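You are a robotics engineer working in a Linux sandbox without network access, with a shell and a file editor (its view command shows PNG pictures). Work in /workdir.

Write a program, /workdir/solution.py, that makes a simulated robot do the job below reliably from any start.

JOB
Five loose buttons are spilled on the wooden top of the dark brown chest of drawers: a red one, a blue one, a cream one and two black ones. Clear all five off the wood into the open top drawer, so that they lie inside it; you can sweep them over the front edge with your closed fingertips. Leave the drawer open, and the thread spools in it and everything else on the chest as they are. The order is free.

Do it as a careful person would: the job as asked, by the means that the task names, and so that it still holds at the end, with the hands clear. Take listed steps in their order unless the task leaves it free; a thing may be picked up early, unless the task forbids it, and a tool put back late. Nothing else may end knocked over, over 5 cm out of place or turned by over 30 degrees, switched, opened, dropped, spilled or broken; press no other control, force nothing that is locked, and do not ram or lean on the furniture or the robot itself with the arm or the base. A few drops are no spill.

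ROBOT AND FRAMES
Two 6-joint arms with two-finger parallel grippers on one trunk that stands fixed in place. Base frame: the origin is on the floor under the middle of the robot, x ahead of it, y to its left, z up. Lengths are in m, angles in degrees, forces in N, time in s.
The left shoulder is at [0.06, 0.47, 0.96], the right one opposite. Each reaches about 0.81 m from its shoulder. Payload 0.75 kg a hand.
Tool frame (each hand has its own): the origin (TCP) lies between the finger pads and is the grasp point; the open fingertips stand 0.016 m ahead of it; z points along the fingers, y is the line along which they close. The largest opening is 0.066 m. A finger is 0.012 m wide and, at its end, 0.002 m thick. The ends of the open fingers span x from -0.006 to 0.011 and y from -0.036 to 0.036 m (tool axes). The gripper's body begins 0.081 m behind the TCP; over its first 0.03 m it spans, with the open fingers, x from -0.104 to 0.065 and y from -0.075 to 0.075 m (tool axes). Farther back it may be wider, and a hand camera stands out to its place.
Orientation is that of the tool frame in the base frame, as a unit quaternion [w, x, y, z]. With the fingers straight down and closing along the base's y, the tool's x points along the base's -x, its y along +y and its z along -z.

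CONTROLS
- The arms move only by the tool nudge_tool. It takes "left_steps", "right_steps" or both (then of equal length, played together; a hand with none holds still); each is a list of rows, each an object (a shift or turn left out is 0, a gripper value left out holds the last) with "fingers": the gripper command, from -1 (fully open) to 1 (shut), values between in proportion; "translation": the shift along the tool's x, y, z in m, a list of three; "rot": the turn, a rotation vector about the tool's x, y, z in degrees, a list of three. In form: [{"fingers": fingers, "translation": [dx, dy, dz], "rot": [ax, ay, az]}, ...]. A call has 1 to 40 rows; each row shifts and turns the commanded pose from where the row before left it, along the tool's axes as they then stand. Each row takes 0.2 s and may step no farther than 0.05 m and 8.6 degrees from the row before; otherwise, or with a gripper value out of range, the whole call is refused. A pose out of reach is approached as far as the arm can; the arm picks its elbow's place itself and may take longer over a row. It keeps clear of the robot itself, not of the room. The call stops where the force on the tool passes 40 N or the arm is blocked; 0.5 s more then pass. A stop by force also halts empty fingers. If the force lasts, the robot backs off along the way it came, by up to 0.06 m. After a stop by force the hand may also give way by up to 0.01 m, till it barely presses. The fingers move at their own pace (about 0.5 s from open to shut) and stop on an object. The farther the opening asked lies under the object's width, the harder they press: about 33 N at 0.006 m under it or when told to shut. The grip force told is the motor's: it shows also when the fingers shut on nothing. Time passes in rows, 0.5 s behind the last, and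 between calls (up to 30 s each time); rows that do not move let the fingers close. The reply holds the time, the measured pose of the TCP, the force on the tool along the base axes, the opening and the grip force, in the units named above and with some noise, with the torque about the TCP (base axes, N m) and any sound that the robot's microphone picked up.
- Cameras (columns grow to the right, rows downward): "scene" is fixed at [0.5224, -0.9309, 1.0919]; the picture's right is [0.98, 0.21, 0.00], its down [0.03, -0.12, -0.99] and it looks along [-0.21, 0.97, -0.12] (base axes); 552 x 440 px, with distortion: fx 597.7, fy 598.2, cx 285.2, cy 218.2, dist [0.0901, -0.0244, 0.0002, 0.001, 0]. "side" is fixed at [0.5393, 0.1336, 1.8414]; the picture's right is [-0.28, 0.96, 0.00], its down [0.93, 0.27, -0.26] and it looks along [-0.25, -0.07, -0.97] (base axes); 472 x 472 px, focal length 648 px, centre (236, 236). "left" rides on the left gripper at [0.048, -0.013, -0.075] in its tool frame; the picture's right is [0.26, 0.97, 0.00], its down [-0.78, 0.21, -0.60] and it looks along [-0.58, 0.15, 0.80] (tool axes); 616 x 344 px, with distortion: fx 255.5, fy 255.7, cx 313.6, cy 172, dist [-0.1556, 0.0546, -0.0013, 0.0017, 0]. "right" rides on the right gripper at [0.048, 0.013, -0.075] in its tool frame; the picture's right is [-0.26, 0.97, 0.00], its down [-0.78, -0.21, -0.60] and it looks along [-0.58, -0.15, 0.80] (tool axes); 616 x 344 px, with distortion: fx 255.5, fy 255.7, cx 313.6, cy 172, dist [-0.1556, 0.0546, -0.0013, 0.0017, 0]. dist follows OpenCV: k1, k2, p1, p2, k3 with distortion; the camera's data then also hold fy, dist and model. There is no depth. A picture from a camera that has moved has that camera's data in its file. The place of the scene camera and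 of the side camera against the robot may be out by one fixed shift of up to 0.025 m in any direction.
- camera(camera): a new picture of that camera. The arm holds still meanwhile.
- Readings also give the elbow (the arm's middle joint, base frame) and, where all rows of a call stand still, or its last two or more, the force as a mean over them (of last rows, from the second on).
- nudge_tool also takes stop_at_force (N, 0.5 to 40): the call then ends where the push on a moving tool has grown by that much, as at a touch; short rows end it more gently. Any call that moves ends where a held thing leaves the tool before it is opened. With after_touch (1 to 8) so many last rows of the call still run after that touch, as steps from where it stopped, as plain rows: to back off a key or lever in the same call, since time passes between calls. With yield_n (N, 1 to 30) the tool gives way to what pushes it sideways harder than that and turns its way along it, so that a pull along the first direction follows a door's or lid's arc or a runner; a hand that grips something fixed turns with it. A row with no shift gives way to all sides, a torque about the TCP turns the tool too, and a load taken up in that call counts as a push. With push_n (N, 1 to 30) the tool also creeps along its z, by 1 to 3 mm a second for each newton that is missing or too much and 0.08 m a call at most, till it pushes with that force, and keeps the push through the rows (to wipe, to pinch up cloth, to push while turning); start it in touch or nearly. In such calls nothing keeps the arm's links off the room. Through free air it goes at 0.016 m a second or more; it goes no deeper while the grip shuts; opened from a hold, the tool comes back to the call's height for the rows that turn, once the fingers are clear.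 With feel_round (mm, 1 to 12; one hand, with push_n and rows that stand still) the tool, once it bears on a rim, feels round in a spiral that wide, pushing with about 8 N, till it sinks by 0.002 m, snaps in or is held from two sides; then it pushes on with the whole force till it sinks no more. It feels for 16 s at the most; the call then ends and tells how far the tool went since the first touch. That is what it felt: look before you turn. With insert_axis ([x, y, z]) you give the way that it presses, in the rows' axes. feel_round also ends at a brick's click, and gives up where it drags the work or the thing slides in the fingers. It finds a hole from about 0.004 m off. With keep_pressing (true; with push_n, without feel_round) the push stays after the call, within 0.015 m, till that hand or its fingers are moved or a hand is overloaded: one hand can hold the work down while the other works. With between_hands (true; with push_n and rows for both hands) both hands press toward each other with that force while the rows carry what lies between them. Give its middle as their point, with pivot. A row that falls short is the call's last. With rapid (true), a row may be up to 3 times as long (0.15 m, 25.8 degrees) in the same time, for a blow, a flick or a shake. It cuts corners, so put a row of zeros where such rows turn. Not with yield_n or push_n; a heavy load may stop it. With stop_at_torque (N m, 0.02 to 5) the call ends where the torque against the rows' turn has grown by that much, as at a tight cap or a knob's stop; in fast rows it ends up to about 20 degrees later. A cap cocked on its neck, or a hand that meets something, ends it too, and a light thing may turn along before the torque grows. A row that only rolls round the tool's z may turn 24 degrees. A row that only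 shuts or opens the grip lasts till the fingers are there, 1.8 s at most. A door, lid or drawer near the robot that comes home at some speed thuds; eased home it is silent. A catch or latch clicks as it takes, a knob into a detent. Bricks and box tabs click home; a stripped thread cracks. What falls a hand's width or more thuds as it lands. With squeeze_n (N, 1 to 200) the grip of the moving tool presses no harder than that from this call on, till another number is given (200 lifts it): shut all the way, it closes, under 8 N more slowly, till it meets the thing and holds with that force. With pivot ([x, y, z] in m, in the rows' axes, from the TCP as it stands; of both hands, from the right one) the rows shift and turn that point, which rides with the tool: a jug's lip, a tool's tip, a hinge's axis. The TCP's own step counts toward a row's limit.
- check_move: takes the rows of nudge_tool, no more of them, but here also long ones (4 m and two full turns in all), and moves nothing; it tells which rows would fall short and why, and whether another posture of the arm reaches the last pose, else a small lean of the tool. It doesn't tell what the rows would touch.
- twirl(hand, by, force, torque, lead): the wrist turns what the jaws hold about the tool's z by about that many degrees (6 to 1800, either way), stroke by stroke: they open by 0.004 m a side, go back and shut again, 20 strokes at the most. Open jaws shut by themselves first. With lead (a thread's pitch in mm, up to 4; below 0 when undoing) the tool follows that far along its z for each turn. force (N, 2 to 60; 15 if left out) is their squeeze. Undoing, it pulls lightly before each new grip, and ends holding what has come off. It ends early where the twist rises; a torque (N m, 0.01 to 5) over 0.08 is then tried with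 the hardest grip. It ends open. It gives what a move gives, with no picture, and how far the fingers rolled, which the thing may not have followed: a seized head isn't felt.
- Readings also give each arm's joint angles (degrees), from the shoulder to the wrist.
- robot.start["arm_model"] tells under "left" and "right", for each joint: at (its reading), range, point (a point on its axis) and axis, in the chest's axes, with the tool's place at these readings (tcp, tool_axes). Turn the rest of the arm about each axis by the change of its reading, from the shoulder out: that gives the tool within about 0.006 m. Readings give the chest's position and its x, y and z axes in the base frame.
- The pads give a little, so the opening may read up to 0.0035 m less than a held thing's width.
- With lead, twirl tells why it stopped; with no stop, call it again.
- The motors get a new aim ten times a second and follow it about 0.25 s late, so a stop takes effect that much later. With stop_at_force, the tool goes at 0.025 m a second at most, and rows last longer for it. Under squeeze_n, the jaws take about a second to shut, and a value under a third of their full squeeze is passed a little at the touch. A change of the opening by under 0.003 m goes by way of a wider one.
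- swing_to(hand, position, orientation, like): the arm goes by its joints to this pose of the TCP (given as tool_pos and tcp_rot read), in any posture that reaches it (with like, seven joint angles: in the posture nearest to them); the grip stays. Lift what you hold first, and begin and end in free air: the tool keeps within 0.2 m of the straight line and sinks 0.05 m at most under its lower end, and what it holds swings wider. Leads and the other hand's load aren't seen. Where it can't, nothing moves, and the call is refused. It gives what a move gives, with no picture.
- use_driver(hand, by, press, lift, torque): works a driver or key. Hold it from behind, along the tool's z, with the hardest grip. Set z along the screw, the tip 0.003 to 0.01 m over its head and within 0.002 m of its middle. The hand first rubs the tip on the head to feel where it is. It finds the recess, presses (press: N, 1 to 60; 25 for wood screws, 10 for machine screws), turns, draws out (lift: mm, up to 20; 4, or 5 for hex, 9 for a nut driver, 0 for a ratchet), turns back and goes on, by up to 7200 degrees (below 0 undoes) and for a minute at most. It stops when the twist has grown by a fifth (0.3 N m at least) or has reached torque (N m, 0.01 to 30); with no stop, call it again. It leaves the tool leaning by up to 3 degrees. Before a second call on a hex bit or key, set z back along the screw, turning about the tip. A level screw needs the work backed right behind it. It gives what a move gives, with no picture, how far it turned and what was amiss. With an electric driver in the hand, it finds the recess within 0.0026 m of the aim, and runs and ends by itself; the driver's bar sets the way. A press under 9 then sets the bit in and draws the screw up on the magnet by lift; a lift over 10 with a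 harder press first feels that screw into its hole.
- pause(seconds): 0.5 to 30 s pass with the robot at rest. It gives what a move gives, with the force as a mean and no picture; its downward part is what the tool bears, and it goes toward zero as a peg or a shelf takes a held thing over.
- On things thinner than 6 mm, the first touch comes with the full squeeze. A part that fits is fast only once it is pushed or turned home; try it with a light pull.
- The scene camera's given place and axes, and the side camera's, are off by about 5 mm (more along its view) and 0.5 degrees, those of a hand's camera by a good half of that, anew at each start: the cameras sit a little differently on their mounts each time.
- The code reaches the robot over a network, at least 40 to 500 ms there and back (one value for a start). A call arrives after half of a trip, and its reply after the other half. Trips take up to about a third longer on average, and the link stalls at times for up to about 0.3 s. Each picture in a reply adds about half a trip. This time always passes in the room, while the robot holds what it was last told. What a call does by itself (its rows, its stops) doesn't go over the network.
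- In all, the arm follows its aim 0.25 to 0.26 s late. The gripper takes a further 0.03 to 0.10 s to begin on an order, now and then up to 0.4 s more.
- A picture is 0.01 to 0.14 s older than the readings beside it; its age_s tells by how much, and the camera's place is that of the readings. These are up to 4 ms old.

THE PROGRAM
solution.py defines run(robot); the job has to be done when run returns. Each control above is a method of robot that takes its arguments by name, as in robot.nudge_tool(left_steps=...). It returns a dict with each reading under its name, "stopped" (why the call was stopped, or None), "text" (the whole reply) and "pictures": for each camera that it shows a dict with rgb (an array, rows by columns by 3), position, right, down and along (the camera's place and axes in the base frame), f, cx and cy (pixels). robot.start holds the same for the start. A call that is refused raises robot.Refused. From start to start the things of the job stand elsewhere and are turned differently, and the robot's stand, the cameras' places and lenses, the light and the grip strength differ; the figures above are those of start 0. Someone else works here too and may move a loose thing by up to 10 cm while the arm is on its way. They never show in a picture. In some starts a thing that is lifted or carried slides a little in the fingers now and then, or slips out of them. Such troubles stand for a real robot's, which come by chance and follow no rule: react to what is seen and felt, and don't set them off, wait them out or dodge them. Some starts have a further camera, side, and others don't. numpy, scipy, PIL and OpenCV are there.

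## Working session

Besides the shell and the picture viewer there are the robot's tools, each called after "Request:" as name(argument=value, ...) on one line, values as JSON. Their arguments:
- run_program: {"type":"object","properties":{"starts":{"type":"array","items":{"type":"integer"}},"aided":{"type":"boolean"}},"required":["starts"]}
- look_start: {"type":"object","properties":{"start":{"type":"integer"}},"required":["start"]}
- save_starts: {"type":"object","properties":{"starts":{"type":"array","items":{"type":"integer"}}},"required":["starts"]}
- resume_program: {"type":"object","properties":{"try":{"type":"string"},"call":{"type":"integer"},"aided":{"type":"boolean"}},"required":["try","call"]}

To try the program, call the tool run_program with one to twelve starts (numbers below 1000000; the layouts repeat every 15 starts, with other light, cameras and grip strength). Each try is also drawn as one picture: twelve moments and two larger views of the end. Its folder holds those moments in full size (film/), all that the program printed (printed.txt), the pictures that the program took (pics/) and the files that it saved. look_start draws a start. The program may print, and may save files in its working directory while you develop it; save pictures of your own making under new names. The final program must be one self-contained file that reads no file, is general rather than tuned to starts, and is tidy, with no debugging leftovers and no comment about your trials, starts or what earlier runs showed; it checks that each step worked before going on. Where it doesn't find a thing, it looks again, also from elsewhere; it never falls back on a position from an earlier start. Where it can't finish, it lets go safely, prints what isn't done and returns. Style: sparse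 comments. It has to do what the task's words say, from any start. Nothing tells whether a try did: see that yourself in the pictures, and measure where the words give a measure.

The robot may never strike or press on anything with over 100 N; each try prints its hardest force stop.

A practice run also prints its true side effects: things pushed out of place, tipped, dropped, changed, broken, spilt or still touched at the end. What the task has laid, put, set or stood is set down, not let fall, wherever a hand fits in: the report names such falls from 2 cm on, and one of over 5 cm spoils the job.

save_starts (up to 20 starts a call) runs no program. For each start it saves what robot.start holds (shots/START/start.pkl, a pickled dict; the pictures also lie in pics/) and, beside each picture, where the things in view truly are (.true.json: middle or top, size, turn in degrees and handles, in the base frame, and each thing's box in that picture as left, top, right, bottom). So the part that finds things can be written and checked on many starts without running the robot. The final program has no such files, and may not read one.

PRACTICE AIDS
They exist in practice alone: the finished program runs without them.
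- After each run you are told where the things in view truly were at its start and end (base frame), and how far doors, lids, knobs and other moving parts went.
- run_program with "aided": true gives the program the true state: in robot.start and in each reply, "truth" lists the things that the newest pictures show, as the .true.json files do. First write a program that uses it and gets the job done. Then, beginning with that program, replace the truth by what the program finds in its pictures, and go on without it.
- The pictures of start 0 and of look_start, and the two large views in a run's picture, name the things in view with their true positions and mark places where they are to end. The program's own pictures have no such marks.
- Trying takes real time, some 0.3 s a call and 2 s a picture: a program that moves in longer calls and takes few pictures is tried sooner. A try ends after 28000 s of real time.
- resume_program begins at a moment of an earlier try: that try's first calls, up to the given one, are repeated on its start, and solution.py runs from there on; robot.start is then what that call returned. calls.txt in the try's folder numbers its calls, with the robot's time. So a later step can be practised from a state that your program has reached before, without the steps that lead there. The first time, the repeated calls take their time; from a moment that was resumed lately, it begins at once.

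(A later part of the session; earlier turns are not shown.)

View /workdir/v.png

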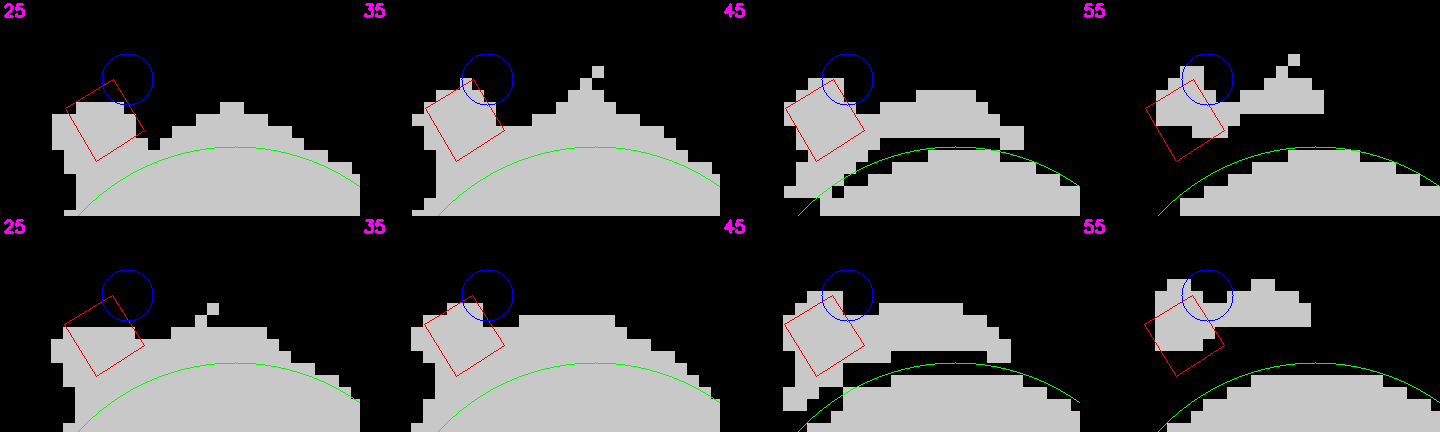

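```bash
cd /workdir && cat build.sh && wc -l src/*.py && cat src/a_motion.py
```

```text
#!/bin/sh
cd /workdir
if [ "$1" = final ]; then cat src/[a-y]_*.py > solution.py; else cat src/[a-z]_*.py > solution.py; fi
python3 -m py_compile solution.py
  166 src/a_motion.py
  139 src/b_view.py
  175 src/c_map.py
  287 src/d_job.py
   40 src/z_dev.py
  807 total
"""Sweeps five buttons off the top of the chest into its open drawer with the closed fingertips."""
import cv2
import numpy as np
from scipy import ndimage as ndi
from scipy.optimize import least_squares
from scipy.sparse import coo_matrix
from scipy.sparse.csgraph import dijkstra
from scipy.spatial.transform import Rotation as Rot

UP = np.array([0.0, 0.0, 1.0])
DOWN = np.diag([-1.0, 1.0, -1.0])
TIP = np.array([0.005, 0.0, 0.016])        # middle of the closed fingers' end, tool frame
PLAY = np.radians([0.25, 0.95, 0.5, 0.25, 0.3, 0.25])   # how far friction holds each joint back
LOWEST = np.radians([-120, -60, 22, -80, 20, -166])
HIGHEST = np.radians([120, 74, 155, 80, 121, 166])
OPEN, SHUT = -1, 1
RADIUS, THICK = 0.011, 0.004               # a button
TABLE, SLAB, SPOOL_DEPTH = 0.86, 0.022, 0.175   # about: the top's height, its thickness, the spools below it
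CELL = 0.005
BRINK = 0.022                              # a button is drawn to this far from the edge, then pushed over
BEHIND = 0.023                             # where the fingertips come down for that push
LOOK = 0.04                                # how far they stand off to see a button
COLOURS = ["red", "blue", "cream", "black", "black"]
HIGH_VIEWS = [(0.38, 0.24, 0), (0.23, 0.24, 0), (0.1, 0.22, -15)]       # the left hand's y, height and yaw
LOW_VIEWS = [(0.1, -40), (0.1, 0), (0.1, 50), (0.27, 0), (0.52, -55)]   # its y and yaw
# a finger's wedge and root as sections: distance from its end, least and greatest x, thickness
FINGER = ([(0.0, -0.0043, 0.0043, 0.0022), (0.06, -0.016, 0.016, 0.03)],
          [(0.05, -0.014, 0.01, 0.028), (0.066, -0.018, 0.025, 0.034), (0.1, -0.032, -0.017, 0.045)])


class Trouble(Exception):
    pass


# ---------------------------------------------------------------- arms

def turn(axis, angle):
    c, s = np.cos(angle), np.sin(angle)
    i, j = (axis + 1) % 3, (axis + 2) % 3
    m = np.zeros(np.shape(angle) + (3, 3))
    m[..., axis, axis] = 1
    m[..., i, i], m[..., i, j], m[..., j, i], m[..., j, j] = c, -s, s, c
    return m


def slanted(yaw, lean, toward):
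    """Axes of a hand that points down, turned by yaw, with its wrist leaning toward a bearing (degrees)."""
    yaw, lean, toward = np.radians([yaw, lean, toward])
    return turn(2, toward) @ turn(1, lean) @ turn(2, yaw - toward) @ DOWN


class Arm:
    """One arm. Places are those of the fingertip; joints are counted from the stretched-out arm."""

    def __init__(self, robot, side):
        self.robot, self.side = robot, side
        self.sign = 1 if side == "left" else -1
        model = robot.start["arm_model"][side]
        shoulder, elbow, wrist = np.array(model["point"])[[1, 3, 5]]
        self.shoulder = shoulder + robot.start["chest position"]
        self.links = np.linalg.norm([elbow - shoulder, wrist - elbow, model["tcp"] - wrist], axis=1)
        self.fingers = OPEN
        self.heard = ""
        self.twist, self.offset = np.zeros(3), np.zeros(3)
        self.outline_fits = {}
        self.read(robot.start)
        self.take_up()

    def fk(self, q):
        upper = turn(2, q[..., 0]) @ turn(1, q[..., 1])
        fore = upper @ turn(1, q[..., 2])
        tool = fore @ turn(2, q[..., 3]) @ turn(1, q[..., 4]) @ turn(2, q[..., 5])
        reach = np.stack([upper[..., 2], fore[..., 2], tool[..., 2]], -1) @ self.links
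        return self.shoulder + reach + tool @ TIP, tool

    def ik(self, tip, axes):
        a, b, c = self.links
        w = tip - axes @ (TIP + c * UP) - self.shoulder
        base = np.arctan2(w[..., 1], w[..., 0])
        elbow = np.arccos(np.clip(((w * w).sum(-1) - a * a - b * b) / (2 * a * b), -1, 1))
        lift = (np.arctan2(np.hypot(w[..., 0], w[..., 1]), w[..., 2])
                - np.arctan2(b * np.sin(elbow), a + b * np.cos(elbow)))
        m = np.swapaxes(turn(2, base) @ turn(1, lift + elbow), -1, -2) @ axes
        return np.stack([base, lift, elbow, np.arctan2(m[..., 1, 2], m[..., 0, 2]),
                         np.arccos(np.clip(m[..., 2, 2], -1, 1)), np.arctan2(m[..., 2, 1], -m[..., 2, 0])], -1)

    def read(self, reply):
        w, x, y, z = reply[self.side + "_tcp_rot"]
        self.axes = Rot.from_quat([x, y, z, w]).as_matrix()
        self.tip = reply[self.side + "_tool_pos"] + self.axes @ TIP
        self.q = self.ik(self.tip, self.axes)
        self.width = reply[self.side + "_gripper_width"]
        self.heard += str(reply.get("heard", ""))

    def take_up(self):
        self.aim, self.drive, self.bias = self.q.copy(), np.zeros(6), np.zeros(6)

    def skew(self, q, twist=None):
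        """Rotation from the hand's axes as read to its true axes; it rides with the wrist."""
        vectors = self.fk(q)[1] @ turn(2, -q[..., 5]) @ (self.twist if twist is None else twist)
        return Rot.from_rotvec(vectors.reshape(-1, 3)).as_matrix().reshape(vectors.shape + (3,))

    def solve(self, tip, axes):
        """The joint angles that truly give this pose."""
        tip = np.asarray(tip) - self.offset
        return self.ik(tip, np.swapaxes(self.skew(self.ik(tip, axes)), -1, -2) @ axes)

    def pose(self):
        return self.tip + self.offset, self.skew(self.q) @ self.axes

    def follow(self, path):
        """Runs through the joint angles of path, with the joints' friction fed forward."""
        rows = []
        for last, q in zip(path, path[1:]):
            self.drive = np.clip(self.drive + (q - last) / np.radians(0.1), -1, 1)
            rows += self.rows_to(q + PLAY * self.drive - self.bias)
        for first in range(0, len(rows), 30):
            self.send(rows[first:first + 30] + [{"fingers": self.fingers}])

    def send(self, rows):
        reply = self.robot.nudge_tool(**{self.side + "_steps": rows})
        self.read(reply)
        halt = reply["stopped"] or next((reply[k] for k in reply if "out of reach" in k), None)
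        if halt:
            self.take_up()
            raise Trouble(f"The {self.side} arm was halted: {halt}")

    def rows_to(self, aim):
        (p0, r0), (p1, r1) = self.fk(self.aim), self.fk(aim)
        shift = (p1 - r1 @ TIP) - (p0 - r0 @ TIP)
        rot = Rot.from_matrix(r0.T @ r1).as_rotvec()
        n = int(max(np.linalg.norm(shift) / 0.048, np.degrees(np.linalg.norm(rot)) / 8.4)) + 1
        self.aim = aim
        return [{"fingers": self.fingers, "rot": np.degrees(rot / n).tolist(),
                 "translation": ((r0 @ Rot.from_rotvec(rot * k / n).as_matrix()).T @ shift / n).tolist()}
                for k in range(n)]

    def go(self, *goals, step=0.025):
        """Takes the fingertip along straight lines to the poses that these joint angles give."""
        path = [self.q]
        for goal in goals:
            last, (a, b) = path[-1], self.fk(np.array([path[-1], goal]))[0]
            n = int(max(np.linalg.norm(b - a) / step, np.degrees(abs(goal - last).max()) / 6.5)) + 1
            s = np.arange(1, n + 1)[:, None] / n
            path += list(self.ik(a + s * (b - a), self.fk(last + s * (goal - last))[1]))
        self.follow(path)
        self.bias = self.q - self.aim + PLAY * self.drive

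    def grip(self, fingers):
        if fingers != self.fingers:
            self.fingers = fingers
            self.send([{"fingers": fingers}] * 4)

    def park(self):
        home = self.shoulder + [0.2, 0.0, 0.12]
        if np.linalg.norm(self.tip - home) > 0.03:
            self.go(self.ik(home, DOWN))

    def shot(self):
        reply = self.robot.camera(camera=self.side)
        self.heard += str(reply.get("heard", ""))
        return reply["pictures"][self.side]


def in_range(q):
    return ((q > LOWEST) & (q < HIGHEST)).all(-1)
```

```bash
cd /workdir && cat src/b_view.py
```

```text
# ---------------------------------------------------------------- pictures

def mesh(low, high, step):
    return np.stack(np.meshgrid(*[np.arange(a, b, step) for a, b in zip(low, high)], indexing="ij"), -1)


def at_height(xy, z):
    return np.concatenate([xy, np.full(np.shape(xy)[:-1] + (1,), z)], -1)


class View:
    """A picture of a hand camera. Colours are log ratios, measured against the grey fingers and the wood."""

    def __init__(self, arm):
        pic = arm.shot()
        self.arm, self.q, self.tip = arm, arm.q, arm.tip
        self.lens = np.array([[pic["f"], 0, pic["cx"]], [0, pic.get("fy", pic["f"]), pic["cy"]], [0, 0, 1.0]])
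        self.dist = np.array(pic.get("dist", np.zeros(5)), float)
        self.mount = np.array(pic["position"]) - arm.tip, np.array([pic["right"], pic["down"], pic["along"]]).T
        self.place(np.eye(3), np.zeros(3))
        r, g, b = np.log(cv2.GaussianBlur(pic["rgb"].astype(np.float32), (0, 0), 0.8) + 6).transpose(2, 0, 1)
        outline, ends = self.fingers(r.shape)
        grey = (outline > 0) & (g <= np.percentile(g[outline > 0], 70))
        self.red = r - g - np.median((r - g)[grey])
        brown = (abs(self.red - 0.2) < 0.05) & (outline == 0)
        if brown.sum() < 500:
            brown = outline == 0
        self.yellow, self.light = g - b - np.median((g - b)[brown]), g - np.median(g[brown])
        self.wood = (self.red > 0.11) & (self.red < 0.4) & (self.light < 0.6)
        self.fit_fingers(outline, ends)
        self.wood &= self.seen
        self.place(arm.skew(arm.q), arm.offset)

    def place(self, skew, shift):
        self.position, self.axes = self.tip + shift + skew @ self.mount[0], skew @ self.mount[1]

    def project(self, points):
        p = (points - self.position) @ self.axes
        depth = np.maximum(p[..., 2], 1e-3)
        x, y = p[..., 0] / depth, p[..., 1] / depth
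        k1, k2, p1, p2, k3 = self.dist
        r = x * x + y * y
        gain = 1 + r * (k1 + r * (k2 + r * k3))
        return np.stack([self.lens[0, 2] + self.lens[0, 0] * (x * gain + 2 * p1 * x * y + p2 * (r + 2 * x * x)),
                         self.lens[1, 2] + self.lens[1, 1] * (y * gain + 2 * p2 * x * y + p1 * (r + 2 * y * y))], -1)

    def rays(self, points):
        return (np.reshape(points, (-1, 3)) - self.position) @ self.axes

    def cast(self, rays, z):
        d = rays @ self.axes.T
        return self.position + d * ((z - self.position[2]) / d[..., 2])[..., None]

    def sample(self, points, *images):
        """The images' values where a sheet of points shows, 0 outside the picture."""
        pixels = np.clip(self.project(points), -1e4, 1e4).astype(np.float32)
        return np.array([cv2.remap(image.astype(np.float32), pixels, None, cv2.INTER_LINEAR) for image in images])

    def layers(self, points):
        return self.sample(points, self.seen, self.wood, *[self.seen * c for c in (self.red, self.yellow, self.light)])

    def fingers(self, shape):
        outline, ends = np.zeros(shape, np.uint8), np.zeros(shape, np.uint8)
        for sign in (-1, 1):
            for part in FINGER:
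                points = np.array([[x, sign * (self.arm.width / 2 + y), -h] for h, back, front, thick in part
                                   for x in (back, front) for y in (0, thick)])
                pixels = self.project(self.tip + points @ self.arm.axes.T)
                cv2.fillConvexPoly(outline, cv2.convexHull(np.round(pixels * 8).astype(np.int32)), 1, shift=3)
            end = self.project(self.tip + sign * self.arm.width / 2 * self.arm.axes[:, 1])
            cv2.circle(ends, end.astype(int).tolist(), 70, 1, -1)
        return outline, ends

    def fit_fingers(self, outline, ends):
        """The camera sits a little off on its mount: where the fingers' outline falls shows how."""
        reach, disc = 24, cv2.getStructuringElement(cv2.MORPH_ELLIPSE, (9, 9))
        rim = (cv2.dilate(outline, disc).astype(np.float32) + cv2.erode(outline, disc) - 2 * outline) * ends
        rim -= (rim != 0) * rim[rim != 0].mean()
        behind = np.pad((self.wood | (self.light > 0.15) | (self.red > 0.5)).astype(np.float32), reach, "edge")
        grip, fits = self.arm.fingers, self.arm.outline_fits
        fits[grip] = fits.get(grip, 0) + cv2.matchTemplate(behind, rim, cv2.TM_CCORR)
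        slips = mesh((-reach, -reach), (reach + 1, reach + 1), 1)[..., ::-1].reshape(-1, 2)
        slip = slips[fits[OPEN].argmax()]
        slip = slips[np.argmax(fits[grip].ravel() * np.exp(-((slips - slip) ** 2).sum(1) / 500))]
        outline = ndi.shift(outline, slip[::-1], order=0, mode="nearest")
        self.seen = ndi.distance_transform_edt(outline == 0) > np.where(ends, 3 if grip == SHUT else 6, 10)
        place, axes = self.mount
        self.mount = place + axes[:, :2] @ slip * (place @ axes[:, 2]) / self.lens[0, 0], axes

    def edge_rays(self, table):
        """Rays to the line where the grey of the drawer meets the wood of the top."""
        plane = at_height(mesh((0.2, -0.6), (0.6, 0.6), 0.001)[:, ::10], table)
        grey = self.seen & (abs(self.red) < 0.1) & (abs(self.yellow) < 0.3)
        behind, before = ndi.uniform_filter1d(self.sample(plane, self.wood, grey), 24, 1)
        step = np.minimum(behind[24:], before[:-24])
        column = np.nonzero(step.max(0) > 0.85)[0]
        if len(column) < 8:
            return self.rays([])
        points = plane[step.argmax(0)[column] + 12, column]
        fits = [points[:, 0] - slope * points[:, 1] for slope in np.arange(-0.25, 0.25, 0.01)]
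        inside = max((abs(x - np.median(x)) < 0.003 for x in fits), key=np.sum)
        return self.rays([p.mean(0) for p in np.array_split(points[inside], 4)] if inside.sum() >= 8 else [])


class Button:
    def __init__(self, at, colour, score):
        self.at, self.colour, self.score = at, colour, score


def find_buttons(grid, layers, least_shown, least_framed):
    """Discs of a button's size with wood around them, in layers sampled on a grid of 1 mm."""
    seen, wood, red, yellow, light = layers
    r = np.hypot(*np.mgrid[-20:21, -20:21]) / 1000 - RADIUS

    def mean(image, inner, outer):
        band = ((r > inner) & (r <= outer)).astype(np.float32)
        return cv2.filter2D(image, -1, band / band.sum(), borderType=cv2.BORDER_CONSTANT)

    def wooden(inner, outer):
        return mean(wood, inner, outer) / (mean(seen, inner, outer) + 1e-6)

    shown = np.minimum(mean(seen, -1, 0), mean(seen, 0.003, 0.009))
    score = (1 - wooden(-1, 0)) * wooden(0, 0.007) * (shown > least_shown)
    peaks = (score > 0.45) & (score == ndi.maximum_filter(score, 19))
    peaks &= (wooden(-1, -0.003) < 0.2) & (wooden(0.003, 0.009) > least_framed)
    found = []
    for i, j in np.argwhere(peaks):
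        near = np.s_[max(i - 9, 0):i + 10, max(j - 9, 0):j + 10]
        core = (np.linalg.norm(grid[near] - grid[i, j], axis=-1) < 0.009) & (seen[near] > 0.9)
        if not core.any() or any(np.linalg.norm(grid[i, j] - b.at) < RADIUS for b in found):
            continue
        reddish, yellowish, bright = [np.median(c[near][core]) for c in (red, yellow, light)]
        if yellowish < 0.3 or reddish > 0.4:
            colour = "red" if reddish > 0.4 else "cream" if bright > 0.5 else "blue" if yellowish < -0.42 else "black"
            weight = np.maximum(score[near] - score[i, j] + 0.04, 0)[..., None]
            found.append(Button((grid[near] * weight).sum((0, 1)) / weight.sum(), colour, score[i, j]))
    return sorted(found, key=lambda b: -b.score)
```

```bash
cd /workdir && cat src/c_map.py
```

```text
# ---------------------------------------------------------------- the chest's top

class Top:
    """A map of the chest's top from a round of views: its edge, the buttons, and what is in the way."""

    def __init__(self, arms, views):
        self.arms, self.z, self.fit = arms, TABLE, None
        fine, layers = self.update(views)
        self.grid = fine[::5, ::5]
        self.find_obstacles(views, layers[:, ::5, ::5])
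        self.find_clutter(views)

    def update(self, views):
        self.align(views)
        fine = mesh((self.edge(0) - 0.04, -0.55), (self.edge(0) + 0.37, 0.55), 0.001)
        plane = at_height(fine, self.z + THICK / 2)
        layers = sum(v.layers(plane) * (0.3 / np.linalg.norm(plane - v.position, axis=-1)) ** 4 for v in views)
        layers = (layers / np.maximum(layers[0], 1e-3)).astype(np.float32)
        self.buttons = find_buttons(fine, layers * self.covers(fine), 0.45, 0.62)
        return fine, layers

    def edge(self, y):
        return self.fit[1] + self.fit[2] * y

    def gate(self, y):
        """Where the hand turns and travels: before the edge, clear of all that stands on the top."""
        return np.array([self.edge(y) - 0.03, y, self.z + 0.07])

    def covers(self, xy):
        return xy[..., 0] > self.edge(xy[..., 1]) + 0.002

    def align(self, views):
        """Turns and shifts the views until they agree on the buttons and the front edge.

        The unknowns are the top's height, the edge's place and slope, each arm's twist and offset,
        and a small turn of each view. Later rounds keep close to the first fit.
        """
        z, known = self.z, self.fit is not None
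        area = mesh((0.28, -0.5), (0.76, 0.5), 0.001)
        marks = [find_buttons(area, v.layers(at_height(area, z + THICK / 2)), 0.85, 0.8) for v in views]
        spots = [v.rays([[*b.at, z + THICK / 2] for b in m]) for v, m in zip(views, marks)]
        edges = [v.edge_rays(z) for v in views]
        if sum(len(e) > 0 for e in edges) < 2:
            raise Trouble("The chest's front edge is not in view.")
        owner = np.repeat(np.arange(len(views)), [len(m) for m in marks])
        colour = np.array([b.colour for m in marks for b in m], str)

        def lay(p):
            for v, own in zip(views, p[15:].reshape(-1, 3)):
                twist, offset = p[3:15].reshape(2, 2, 3)[self.arms.index(v.arm)]
                v.place(v.arm.skew(v.q, twist + own), offset)
            rim = np.vstack([v.cast(e, p[0] - SLAB * (v.position[0] < p[1])) for v, e in zip(views, edges)])
            return np.vstack([v.cast(s, p[0] + THICK / 2) for v, s in zip(views, spots)])[:, :2], rim

        def misfit(p):
            at, rim = lay(p)
            errors = np.r_[(at - share @ at).ravel(), rim[:, 0] - p[1] - p[2] * rim[:, 1]] / 0.0015
            return np.r_[errors / (1 + (errors / soft) ** 2) ** 0.25, (p - guess) / spread]

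        if known:
            guess, spread = self.fit, [0.0002] * 3 + ([0.01] * 3 + [0.002] * 3) * 2
        else:
            guess, spread = [z, 0.4] + [0.0] * 13, [0.006, 1.0, 0.02] + ([0.07] * 3 + [0.004] * 3) * 2
        guess, spread = np.r_[guess, np.zeros(3 * len(views))], np.r_[spread, np.full(3 * len(views), 0.012)]
        p = guess
        for near, near_black, soft in ((0.04 if known else 0.12, 0.0, 5.0), (0.03, 0.012, 2.0), (0.012, 0.012, 1.0)):
            at = lay(p)[0]
            same = np.linalg.norm(at[:, None] - at, axis=-1) < np.where(colour == "black", near_black, near)
            same = same & (colour[:, None] == colour) & (owner[:, None] != owner) | np.eye(len(at), dtype=bool)
            share = same / same.sum(1, keepdims=True)
            p = least_squares(misfit, p, x_scale=spread.clip(max=0.02), max_nfev=12).x
        lay(p)
        if not known:
            self.z, self.fit = p[0], p[:15]
        for arm, (twist, offset) in zip(self.arms, p[3:15].reshape(2, 2, 3).copy()):
            arm.twist, arm.offset = twist, offset

    def find_obstacles(self, views, layers):
        """What hides the wood stands on it, but for the cloth; dark parts that stick out are found in space."""
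        _, wood, red, yellow, _ = layers
        self.depth = self.grid[..., 0] - self.edge(self.grid[..., 1])
        buttons = np.zeros(wood.shape, bool)
        for button in self.buttons:
            buttons |= np.linalg.norm(self.grid - button.at, axis=-1) < RADIUS + 0.006
        free = (wood > 0.25) | (self.depth < 0.006) | buttons
        blocked = ndi.grey_opening(ndi.grey_closing(~free, 3), 3)
        cloth = ndi.grey_dilation(ndi.grey_opening((yellow > 0.35) & (red < 0.11), 5), 5)
        tall = ndi.grey_opening(blocked & ~cloth, 6)
        self.levels = self.z + np.arange(0.005, 0.32, CELL)
        solid = np.repeat(tall[..., None], len(self.levels), 2)
        beside = ~tall & (ndi.distance_transform_edt(~tall) * CELL < 0.065) & (self.depth > 0.03)
        points = np.stack([at_height(self.grid[beside], z) for z in self.levels], 1)
        shown, through, dark = sum(
            v.sample(points, v.seen, ndi.binary_erosion(v.wood, iterations=4),
                     v.seen & ~v.wood & (v.light < 0.3) & (abs(v.yellow) < 0.35) & (v.red < 0.4)) for v in views)
        solid[beside] = (through < 0.5) & (shown > 2.5) & (dark > 0.7 * shown)
        solid[..., :4] &= ~ndi.binary_dilation(buttons)[..., None]
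        solid = ndi.grey_opening(solid, 2)
        self.room = ndi.distance_transform_edt(~(tall | cloth & blocked)) * CELL
        self.solid, self.tall, self.inspected = solid, tall, []
        self.measure_space()

    def inspect(self, view, at):
        """Thin parts come out too small from afar: near a button they are widened, then cut to a close view."""
        near = (np.linalg.norm(self.grid - at, axis=-1) < 0.07) & ~self.tall
        points = np.stack([at_height(self.grid[near], z) for z in self.levels], 1)
        clear = view.wood.astype(np.uint8)
        rim = at + (RADIUS + 0.003) * turn(2, np.linspace(0, 2 * np.pi, 16))[:, :2, 0]
        cv2.fillConvexPoly(clear, view.project(at_height(rim, self.z + THICK / 2)).astype(np.int32), 1)
        shown, through = view.sample(points, view.seen, ndi.binary_erosion(clear | ~view.seen, iterations=5)) > 0.5
        wide = ndi.binary_dilation(self.solid & ~self.tall[..., None], np.ones((5, 5, 1)))[near]
        self.solid[near] = np.where(shown, wide & ~through, self.solid[near])
        self.inspected.append(at)
        self.measure_space()

    def measure_space(self):
        solid = self.solid.copy()
        self.headroom = ndi.distance_transform_edt(~solid[..., :16].any(2)) * CELL
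        solid[..., -1] |= self.depth > 0.13
        self.space = ndi.distance_transform_edt(~solid) * CELL

    def find_clutter(self, views):
        """How much lies in the drawer, or how little of it is there, under each place of the edge."""
        z = self.z - SPOOL_DEPTH
        plane = at_height(mesh((self.edge(0) - 0.07, -0.55), (self.edge(0) + 0.02, 0.55), CELL), z)
        plain, shown = 0, 0
        for view in views:
            seen, _, red, yellow, light = view.layers(plane)
            rays = view.rays(plane)
            passes = np.maximum(view.cast(rays, self.z), view.cast(rays, self.z - SLAB)).reshape(plane.shape)
            seen = (seen > 0.99) & (passes[..., 0] < self.edge(passes[..., 1]) - 0.004)
            grey = seen & (abs(red) < 0.06)
            if grey.sum() > 50:
                usual = ndi.median_filter(np.where(grey, light, np.median(light[grey])), (1, 25))
                plain = plain + (grey & (abs(yellow - np.median(yellow[grey])) < 0.06) & (light < usual + 0.2))
                shown = shown + seen
        odd = np.where(shown > 0, (shown - plain) / np.maximum(shown, 1), 0.3)
        self.clutter = ndi.gaussian_filter1d(ndi.maximum_filter1d(ndi.uniform_filter(odd, 4).max(0), 11), 3)

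    def clearance(self, points):
        index = (points - [*self.grid[0, 0], self.levels[0]]) / CELL
        return ndi.map_coordinates(self.space, np.moveaxis(index, -1, 0), order=1, mode="nearest")

    def route(self, button):
        """The cheapest way for a button to a place by the edge with a clear fall below it."""
        room = self.room
        for other in self.buttons:
            if other is not button:
                room = np.minimum(room, np.linalg.norm(self.grid - other.at, axis=-1) - RADIUS)
        tight = np.clip((RADIUS + 0.016 - room) / 0.016, 0, None) ** 2
        toll = 1 + 20 * tight + 3 * np.clip(1 - self.headroom / 0.09, 0, 1) + 20 * (self.depth < BRINK - CELL)
        index = np.arange(toll.size).reshape(toll.shape)
        here, there, length = [], [], []
        for i, j in ((1, 0), (0, 1), (1, 1), (1, -1), (2, 1), (2, -1), (1, 2), (1, -2)):
            here.append(index[2:-2, 2:-2].ravel())
            there.append(here[-1] + i * toll.shape[1] + j)
            length.append((toll.flat[here[-1]] + toll.flat[there[-1]]) / 2 * np.hypot(i, j) * CELL)
        graph = coo_matrix((np.concatenate(length), (np.concatenate(here), np.concatenate(there))), (toll.size,) * 2)
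        first = np.linalg.norm(self.grid[2:-2, 2:-2] - button.at, axis=-1).argmin()
        cost, previous = dijkstra(graph, False, here[0][first], return_predecessors=True)
        row, column = abs(self.depth - BRINK).argmin(0), np.arange(toll.shape[1])
        ends = index[row, column]
        cells = [ends[np.argmin(cost[ends] + 0.6 * self.clutter + 0.3 * (tight[row, column] + tight[row + 5, column]))]]
        while previous[cells[-1]] >= 0:
            cells.append(previous[cells[-1]])
        way = self.grid.reshape(-1, 2)[cells[::-1]]
        return resample(np.vstack([button.at, ndi.uniform_filter1d(way, 3, 0)[1:-1], way[-1]]), 0.01)


def resample(way, step):
    run = np.r_[0, np.cumsum(np.linalg.norm(np.diff(way, axis=0), axis=1))]
    marks = np.linspace(0, run[-1], int(run[-1] / step) + 2)
    return np.stack([np.interp(marks, run, c) for c in way.T], -1)
```

```bash
cd /workdir && cat src/d_job.py && cat src/z_dev.py
```

```text
# ---------------------------------------------------------------- the job

def hand_points():
    """Points on the hand's outline, from the fingertip in tool axes."""
    boxes = [(h, -0.0043 - 0.2 * h, 0.0043 + 0.2 * h, 0.0022 + 0.46 * h) for h in (0.012, 0.025, 0.04, 0.055)]
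    boxes += [(0.07, -0.033, 0.026, 0.034), (0.09, -0.034, 0.022, 0.075), (0.115, -0.034, 0.022, 0.075),
              (0.085, 0.02, 0.064, 0.025), (0.115, 0.02, 0.064, 0.025),
              (0.1, -0.118, -0.04, 0.026), (0.152, -0.118, -0.04, 0.026)]
    boxes += [(h, -0.04, 0.035, 0.038) for h in (0.15, 0.2, 0.24)]
    return np.array([[x, y, -h] for h, back, front, half in boxes
                     for x in np.linspace(back, front, 3) for y in np.linspace(-half, half, 3)])


def foot(axes):
    """From the middle of the fingers' end to where it touches a level surface."""
    return -axes[:, :2] @ (np.tanh(axes[2, :2] / 0.1) * [0.0043, 0.0022])


HAND = hand_points()
SLANTS = np.array([(yaw, lean, toward) for yaw in range(-180, 180, 30) for lean in (6, 12, 18, 24, 30, 35, 40)
                   for toward in range(90, 271, 20)], float)


class Stroke:
    """One go at a button: the fingertips draw it to the brink or, if it lies there, push it over."""

    def __init__(self, top, button):
        self.top, self.button, self.start = top, button, button.at
        self.arm, self.axes, self.inspecting = None, DOWN, False
        self.way = top.route(button)
        x, y = button.at
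        self.pushing = x - self.way[-1, 0] < 0.015 and abs(y - self.way[-1, 1]) < 0.015
        if self.pushing:
            self.way = resample(np.array([[x + BEHIND, y], [top.edge(y), y]]), 0.01)
        self.gate = top.gate(self.way[-1, 1])

    def choose_hand(self, arms, busy, failed):
        """The arm and the slant of the hand that keep best clear of things along the way."""
        top, way, best = self.top, self.way, np.inf
        slants = SLANTS[(abs(SLANTS[:, 0]) == 90) & (SLANTS[:, 1] < 31)] if self.pushing else SLANTS
        axes = np.array([slanted(*s) for s in slants])[:, None]
        marks = at_height(np.vstack([way[:3], way[3::3], way[-1]]), top.z + THICK)
        tips = np.concatenate([marks - lift * axes[..., 2] for lift in (0, LOOK)], 1)
        points = tips[:, :, None] + HAND @ np.swapaxes(axes, -1, -2)
        gap = np.minimum(top.clearance(points), np.where(HAND[:, 2] < -0.06, points[..., 2] - top.z, 1))
        crowding = np.clip(1 - gap / np.minimum(0.03 - 0.3 * HAND[:, 2], 0.045), 0, None) ** 3
        glancing = np.degrees(np.arccos(axes[:, 0, 2] @ (0.31, 0.0, -0.95)))   # of the camera's ray to the button
        for arm in arms:
            q = arm.solve(np.concatenate([tips, np.broadcast_to(self.gate, tips[:, :1].shape)], 1), axes)
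            cost = (15 * crowding.max((1, 2)) + crowding.sum(2).max(1) + 0.5 * (slants[:, 1] / 30) ** 2
                    + np.clip((45 - np.degrees(q[..., 2].min(1))) / 25, 0, None) ** 2
                    + np.clip((glancing - 33) / 8, 0, None) ** 2
                    + 0.3 * ((slants[:, 0] + 90 * arm.sign) / 90) ** 2 + 0.3 * (arm is not busy)
                    + sum(np.exp(-2 * ((axes - s.axes) ** 2).sum((1, 2, 3))) for s in failed if s.arm is arm))
            cost[~in_range(q).all(1) | (gap.min((1, 2)) < 0.003)] = np.inf
            if cost.min() < best:
                best, pick = cost.min(), cost.argmin()
                self.arm, self.axes = arm, axes[pick, 0]
        if self.arm is None:
            raise Trouble(f"The hand has no clear way to the {self.button.colour} button.")
        # the fingers touch the button's middle, or short of it where there is little room
        room = gap[pick][:, HAND[:, 2] > -0.06].min()
        self.tight = room < 0.025 and not self.pushing
        centred = -foot(self.axes)[:2] * np.interp(room, (0.012, 0.025), (0, 1))
        self.beside = np.array([BEHIND, 0.0]) if self.pushing else centred

    def play(self):
        """Returns whether the button was where the map has it, and went as planned."""
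        arm = self.arm
        arm.heard = ""
        arm.grip(SHUT)
        over = self.above(self.way[:1] - self.beside if self.pushing else self.way[::3])
        self.travel([self.gate, *over[::-1]])
        if self.tight and all(np.linalg.norm(self.start - at) > 0.02 for at in self.top.inspected):
            done = self.inspect()
        else:
            done = self.land() and (self.push_over() if self.pushing else self.draw())
        self.travel([*over[np.linalg.norm(over - arm.pose()[0], axis=1).argmin() + 1:], self.gate])
        return done

    def travel(self, tips):
        """In short legs, since the arm sags the more the farther it reaches."""
        self.go(tips[0])
        for first in range(1, len(tips), 2):
            self.go(*tips[first:first + 2])

    def above(self, xy):
        return at_height(xy, self.top.z + THICK) - LOOK * self.axes[:, 2]

    def go(self, *tips, step=0.025):
        self.arm.go(*self.arm.solve(np.array(tips), self.axes), step=step)

    def press_along(self, tips):
        """Moves the aim of fingertips that may be held back by what they touch."""
        self.arm.follow(self.arm.solve(np.vstack([self.aim, tips]), self.axes))
        self.aim = tips[-1]

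    def sight(self, near):
        """Whether the hand's camera shows the button close to this place; notes where."""
        grid = mesh(near - 0.05, near + 0.05, 0.001)
        self.view = View(self.arm)
        layers = self.view.layers(at_height(grid, self.top.z + THICK / 2)) * self.top.covers(grid)
        found = [b.at for b in find_buttons(grid, layers, 0.2, 0.55) if np.linalg.norm(b.at - near) < 0.018]
        self.button.at = min(found, key=lambda at: np.linalg.norm(at - near), default=self.button.at)
        return bool(found)

    def inspect(self):
        if not self.sight(self.start):
            return False
        self.view.position[:2] += self.start - self.button.at
        self.top.inspect(self.view, self.start)
        self.button.at, self.inspecting = self.start, True
        return True

    def touch_down(self, at, z):
        """Lowers the fingertips until they lag behind their aim, which joint friction can also make them do."""
        arm = self.arm
        z -= foot(self.axes)[2]
        back = self.axes[:, 2] / self.axes[2, 2]
        hover = [*at, z] + 0.011 * back
        self.go(hover + 0.009 * back, step=0.012)
        for _ in range(3):
            self.go(hover, step=0.012)
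            if np.linalg.norm((arm.pose()[0] - hover) * [1, 1, 0.5]) < 0.002:
                break
        self.aim = arm.pose()[0]
        height, lag, moved = self.aim[2], 0.0, False
        while lag < (0.005 if height < z + (0.008 if moved else 0.003) else 0.018):
            if height < z - 0.012:
                raise Trouble("The fingertips found nothing to rest on.")
            self.press_along(at_height([at + back[:2] * max(height - z - 0.003, 0)], self.aim[2] - 0.003))
            sunk = height - arm.pose()[0][2]
            height -= sunk
            lag, moved = (0.0, True) if sunk > 0.002 else (lag + 0.003 - sunk, moved)
        if height > z + 0.012:
            raise Trouble("The hand met something above the wood.")
        arm.offset[2] += z - height
        self.aim[2] += z - height

    def rise(self, over=None):
        tip, back = self.arm.pose()[0], -self.axes[:, 2]
        end = tip + LOOK * back if over is None else self.above(over)
        self.go(tip + 0.012 * (back if self.tight else UP), end, step=0.012)

    def land(self):
        """Sets the fingertips on the button, which they may then hide, or behind it."""
        button = self.button
        for _ in range(3):
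            if not self.sight(button.at):
                break
            self.touch_down(button.at + self.beside, self.top.z + (0 if self.pushing else THICK))
            self.sight(button.at)
            if np.linalg.norm(button.at + self.beside - self.arm.pose()[0][:2]) < 0.005:
                return True
            self.rise(button.at)
        return False

    def draw(self):
        way = self.way + self.beside
        way += (self.aim[:2] - way[0]) * np.linspace(1, 0, len(way))[:, None]
        for leg in np.array_split(way[1:], (len(way) + 2) // 4):
            height = self.arm.pose()[0][2]
            self.press_along(at_height(leg, self.aim[2]))
            tip = self.arm.pose()[0]
            if tip[2] < height - THICK / 2:   # slipped off the button
                break
        self.rise()
        return self.sight(tip[:2] - self.beside)

    def push_over(self):
        (x, y), edge = self.button.at, self.top.edge(self.button.at[1])
        way = resample(np.array([self.aim[:2], [self.aim[0] - 0.004, y], [min(edge + 0.003, x), y]]), 0.005)
        self.press_along(at_height(way[1:], self.aim[2]))
        self.rise()
        return self.fell() or self.sight(np.array([edge + 0.005, y]))

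    def fell(self):
        return self.arm is not None and "thud" in self.arm.heard


class Job:
    def __init__(self, robot):
        self.arms = [Arm(robot, side) for side in ("left", "right")]
        self.top, self.busy, self.rounds = None, None, 0
        self.to_do, self.failed = list(COLOURS), []

    def use(self, arm):
        for other in self.arms:
            if other is not arm:
                other.park()
        self.busy = arm

    def survey(self, thorough):
        """Looks over the top from before its edge, with open fingers; each round from other places."""
        views, shift = [], (0.0, 0.04, -0.02)[self.rounds % 3]
        self.rounds += 1
        edge = self.top.edge(0) if self.top else None

        def look(x, y, height, yaw):
            yaw *= arm.sign
            arm.go(arm.ik(np.array([x, arm.sign * (y + shift), TABLE + height]), slanted(yaw, 5, 180 + yaw)))
            views.append(View(arm))

        for arm in sorted(self.arms, key=lambda a: a is not self.busy):
            self.use(arm)
            arm.grip(OPEN)
            for y, height, yaw in HIGH_VIEWS:
                look(0.3, y, height, yaw)
            if edge is None:
                rim = np.vstack([v.cast(v.edge_rays(TABLE), TABLE - SLAB) for v in views])
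                edge = np.median(rim[:, 0]) if len(rim) else None
            for y, yaw in LOW_VIEWS if thorough else LOW_VIEWS[1::2]:
                look((edge or 0.35) - 0.04, y, 0.13, yaw)
        if self.top is None:
            self.top = Top(self.arms, views)
        else:
            self.top.update(views)
        self.top.buttons = [b for rank, b in enumerate(self.top.buttons) if rank < len(self.to_do) or b.score > 0.7]

    def failures(self, button):
        return [s for s in self.failed if np.linalg.norm(s.start - button.at) < 0.02]

    def sweep(self, button):
        """Returns whether the map still holds after a stroke at this button."""
        stroke, done = Stroke(self.top, button), False
        try:
            stroke.choose_hand(self.arms, self.busy, self.failures(button))
            self.use(stroke.arm)
            done = stroke.play()
        finally:
            if stroke.fell():
                self.top.buttons.remove(button)
                if self.to_do:
                    self.to_do.remove(button.colour if button.colour in self.to_do else self.to_do[-1])
            elif not done or np.linalg.norm(button.at - stroke.start) < 0.005 and not stroke.inspecting:
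                self.failed.append(stroke)
        return done

    def withdraw(self):
        """From wherever the hand is: back along its fingers, then out before the edge."""
        if self.top is None or self.busy is None:
            return
        arm = self.busy
        tip, axes = arm.pose()
        if tip[2] < self.top.z + 0.03:
            arm.go(arm.solve(tip - LOOK * axes[:, 2], axes), step=0.012)
        if tip[0] > self.top.edge(tip[1]) - 0.02:
            arm.go(arm.solve(self.top.gate(tip[1]), axes), step=0.012)

    def work(self):
        self.use(None)
        fresh, fruitless = False, 0
        for _ in range(45):
            try:
                if not fresh:
                    self.survey(self.top is None or fruitless > 0)
                buttons = [b for b in self.top.buttons if len(self.failures(b)) < 5]
                if buttons:
                    fruitless = 0
                    fresh = self.sweep(min(buttons, key=lambda b: (len(self.failures(b)), b.at[0])))
                    continue
                fruitless += not fresh
                fresh = False
                if fruitless > (2 if self.to_do else 0):
                    return
            except Trouble as trouble:
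                print(trouble)
                self.withdraw()
                fresh = False


def run(robot):
    job = Job(robot)
    try:
        job.work()
        job.use(None)
    except (Trouble, robot.Refused) as trouble:
        print("Stopped:", trouble)
    lying = [b.colour for b in job.top.buttons] if job.top else []
    if lying:
        print("Not done: still on the wood:", ", ".join(lying))
    elif job.to_do:
        print("Not done: not found, or not heard to fall into the drawer:", ", ".join(job.to_do))
    else:
        print("All five buttons are swept into the drawer.")


# ---- dev logging (not part of the final file)
import pickle, sys
MOVES = []
_run = run
def run(robot):
    np.set_printoptions(precision=1, suppress=True)
    out = open('log.txt', 'w', buffering=1); PICS = []; state = {'truth': []}; ZS = []
    def say(*a): print(*a, file=out)
    def mm(x): return None if x is None else np.asarray(x) * 1e3
    def shot(a):
        r = a.robot.camera(camera=a.side); p = r['pictures'][a.side]; a.heard += str(r.get("heard", ""))
        state['truth'] = [t['centre'] for t in r.get('truth', []) if t['name'] == 'button']
        PICS.append(dict(side=a.side, pic=p, tip=a.tip, axes=a.axes, q=a.q, width=a.width, TIP=TIP, twist=a.twist.copy(), offset=a.offset.copy()))
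        return p
    Arm.shot = shot
    def wrap(cls, name, after):
        f = getattr(cls, name)
        def g(self, *a, **k):
            try: r = f(self, *a, **k)
            except Trouble as e: say('  TROUBLE in', name, e, [round(float(p[2]), 1) for p in ZS[-20:]]); raise
            after(self, r, *a); return r
        setattr(cls, name, g)
    def slant(ax):
        A = np.array([slanted(*s) for s in SLANTS]); return SLANTS[((A - ax) ** 2).sum((1, 2)).argmin()]
    wrap(Arm, 'send', lambda a, r, rows: (ZS.append(a.pose()[0] * 1e3), MOVES.append((a.side, a.aim.copy(), a.drive.copy(), a.q.copy(), a.bias.copy(), sys._getframe(3).f_code.co_name))))
    wrap(Job, 'survey', lambda s, r, t: say('SURVEY pic', len(PICS), 'z', mm(s.top.fit[:3]), [(b.colour, str(mm(b.at)), round(float(b.score), 2)) for b in s.top.buttons], [(str(np.degrees(a.twist)), str(mm(a.offset))) for a in s.arms]))
    wrap(Stroke, 'choose_hand', lambda s, r, *a: say('PUSH' if s.pushing else 'DRAW', mm(s.way[0]), '->', mm(s.way[-1]), repr(s.arm.side), slant(s.axes), mm(s.beside), 'TIGHT' * bool(s.tight)))
    def sighted(s, r, near):
        ZS.clear()
        say('  sight pic', len(PICS) - 1, 'exp', mm(near), 'got', mm(s.button.at) if r else None, 'tip', mm(s.arm.pose()[0]), *([('truth', str(mm(min(state['truth'], key=lambda t: np.linalg.norm(np.array(t[:2]) - near)))))] if state['truth'] else []))
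    wrap(Stroke, 'sight', sighted)
    wrap(Stroke, 'touch_down', lambda s, r, at, z: say('  down', mm(at), 'aim', mm(s.aim), 'tip', mm(s.arm.pose()[0]), 'offset', mm(s.arm.offset), ' '.join('%.0f,%.0f,%.0f' % (*(p[:2] - at * 1e3 - s.axes[:2, 2] / s.axes[2, 2] * (p[2] - ZS[-1][2])), p[2] - ZS[-1][2]) for p in ZS[-12:])))
    wrap(Stroke, 'inspect', lambda s, r: say('  INSPECT', r))
    wrap(Stroke, 'play', lambda s, r: say('  ->', r, s.button.colour, s.arm.heard))
    try: _run(robot)
    finally:
        st = {k: v for k, v in robot.start.items() if k != 'pictures'}
        pickle.dump(dict(moves=MOVES, views=PICS, start=st), open('pics.pkl', 'wb'))
```

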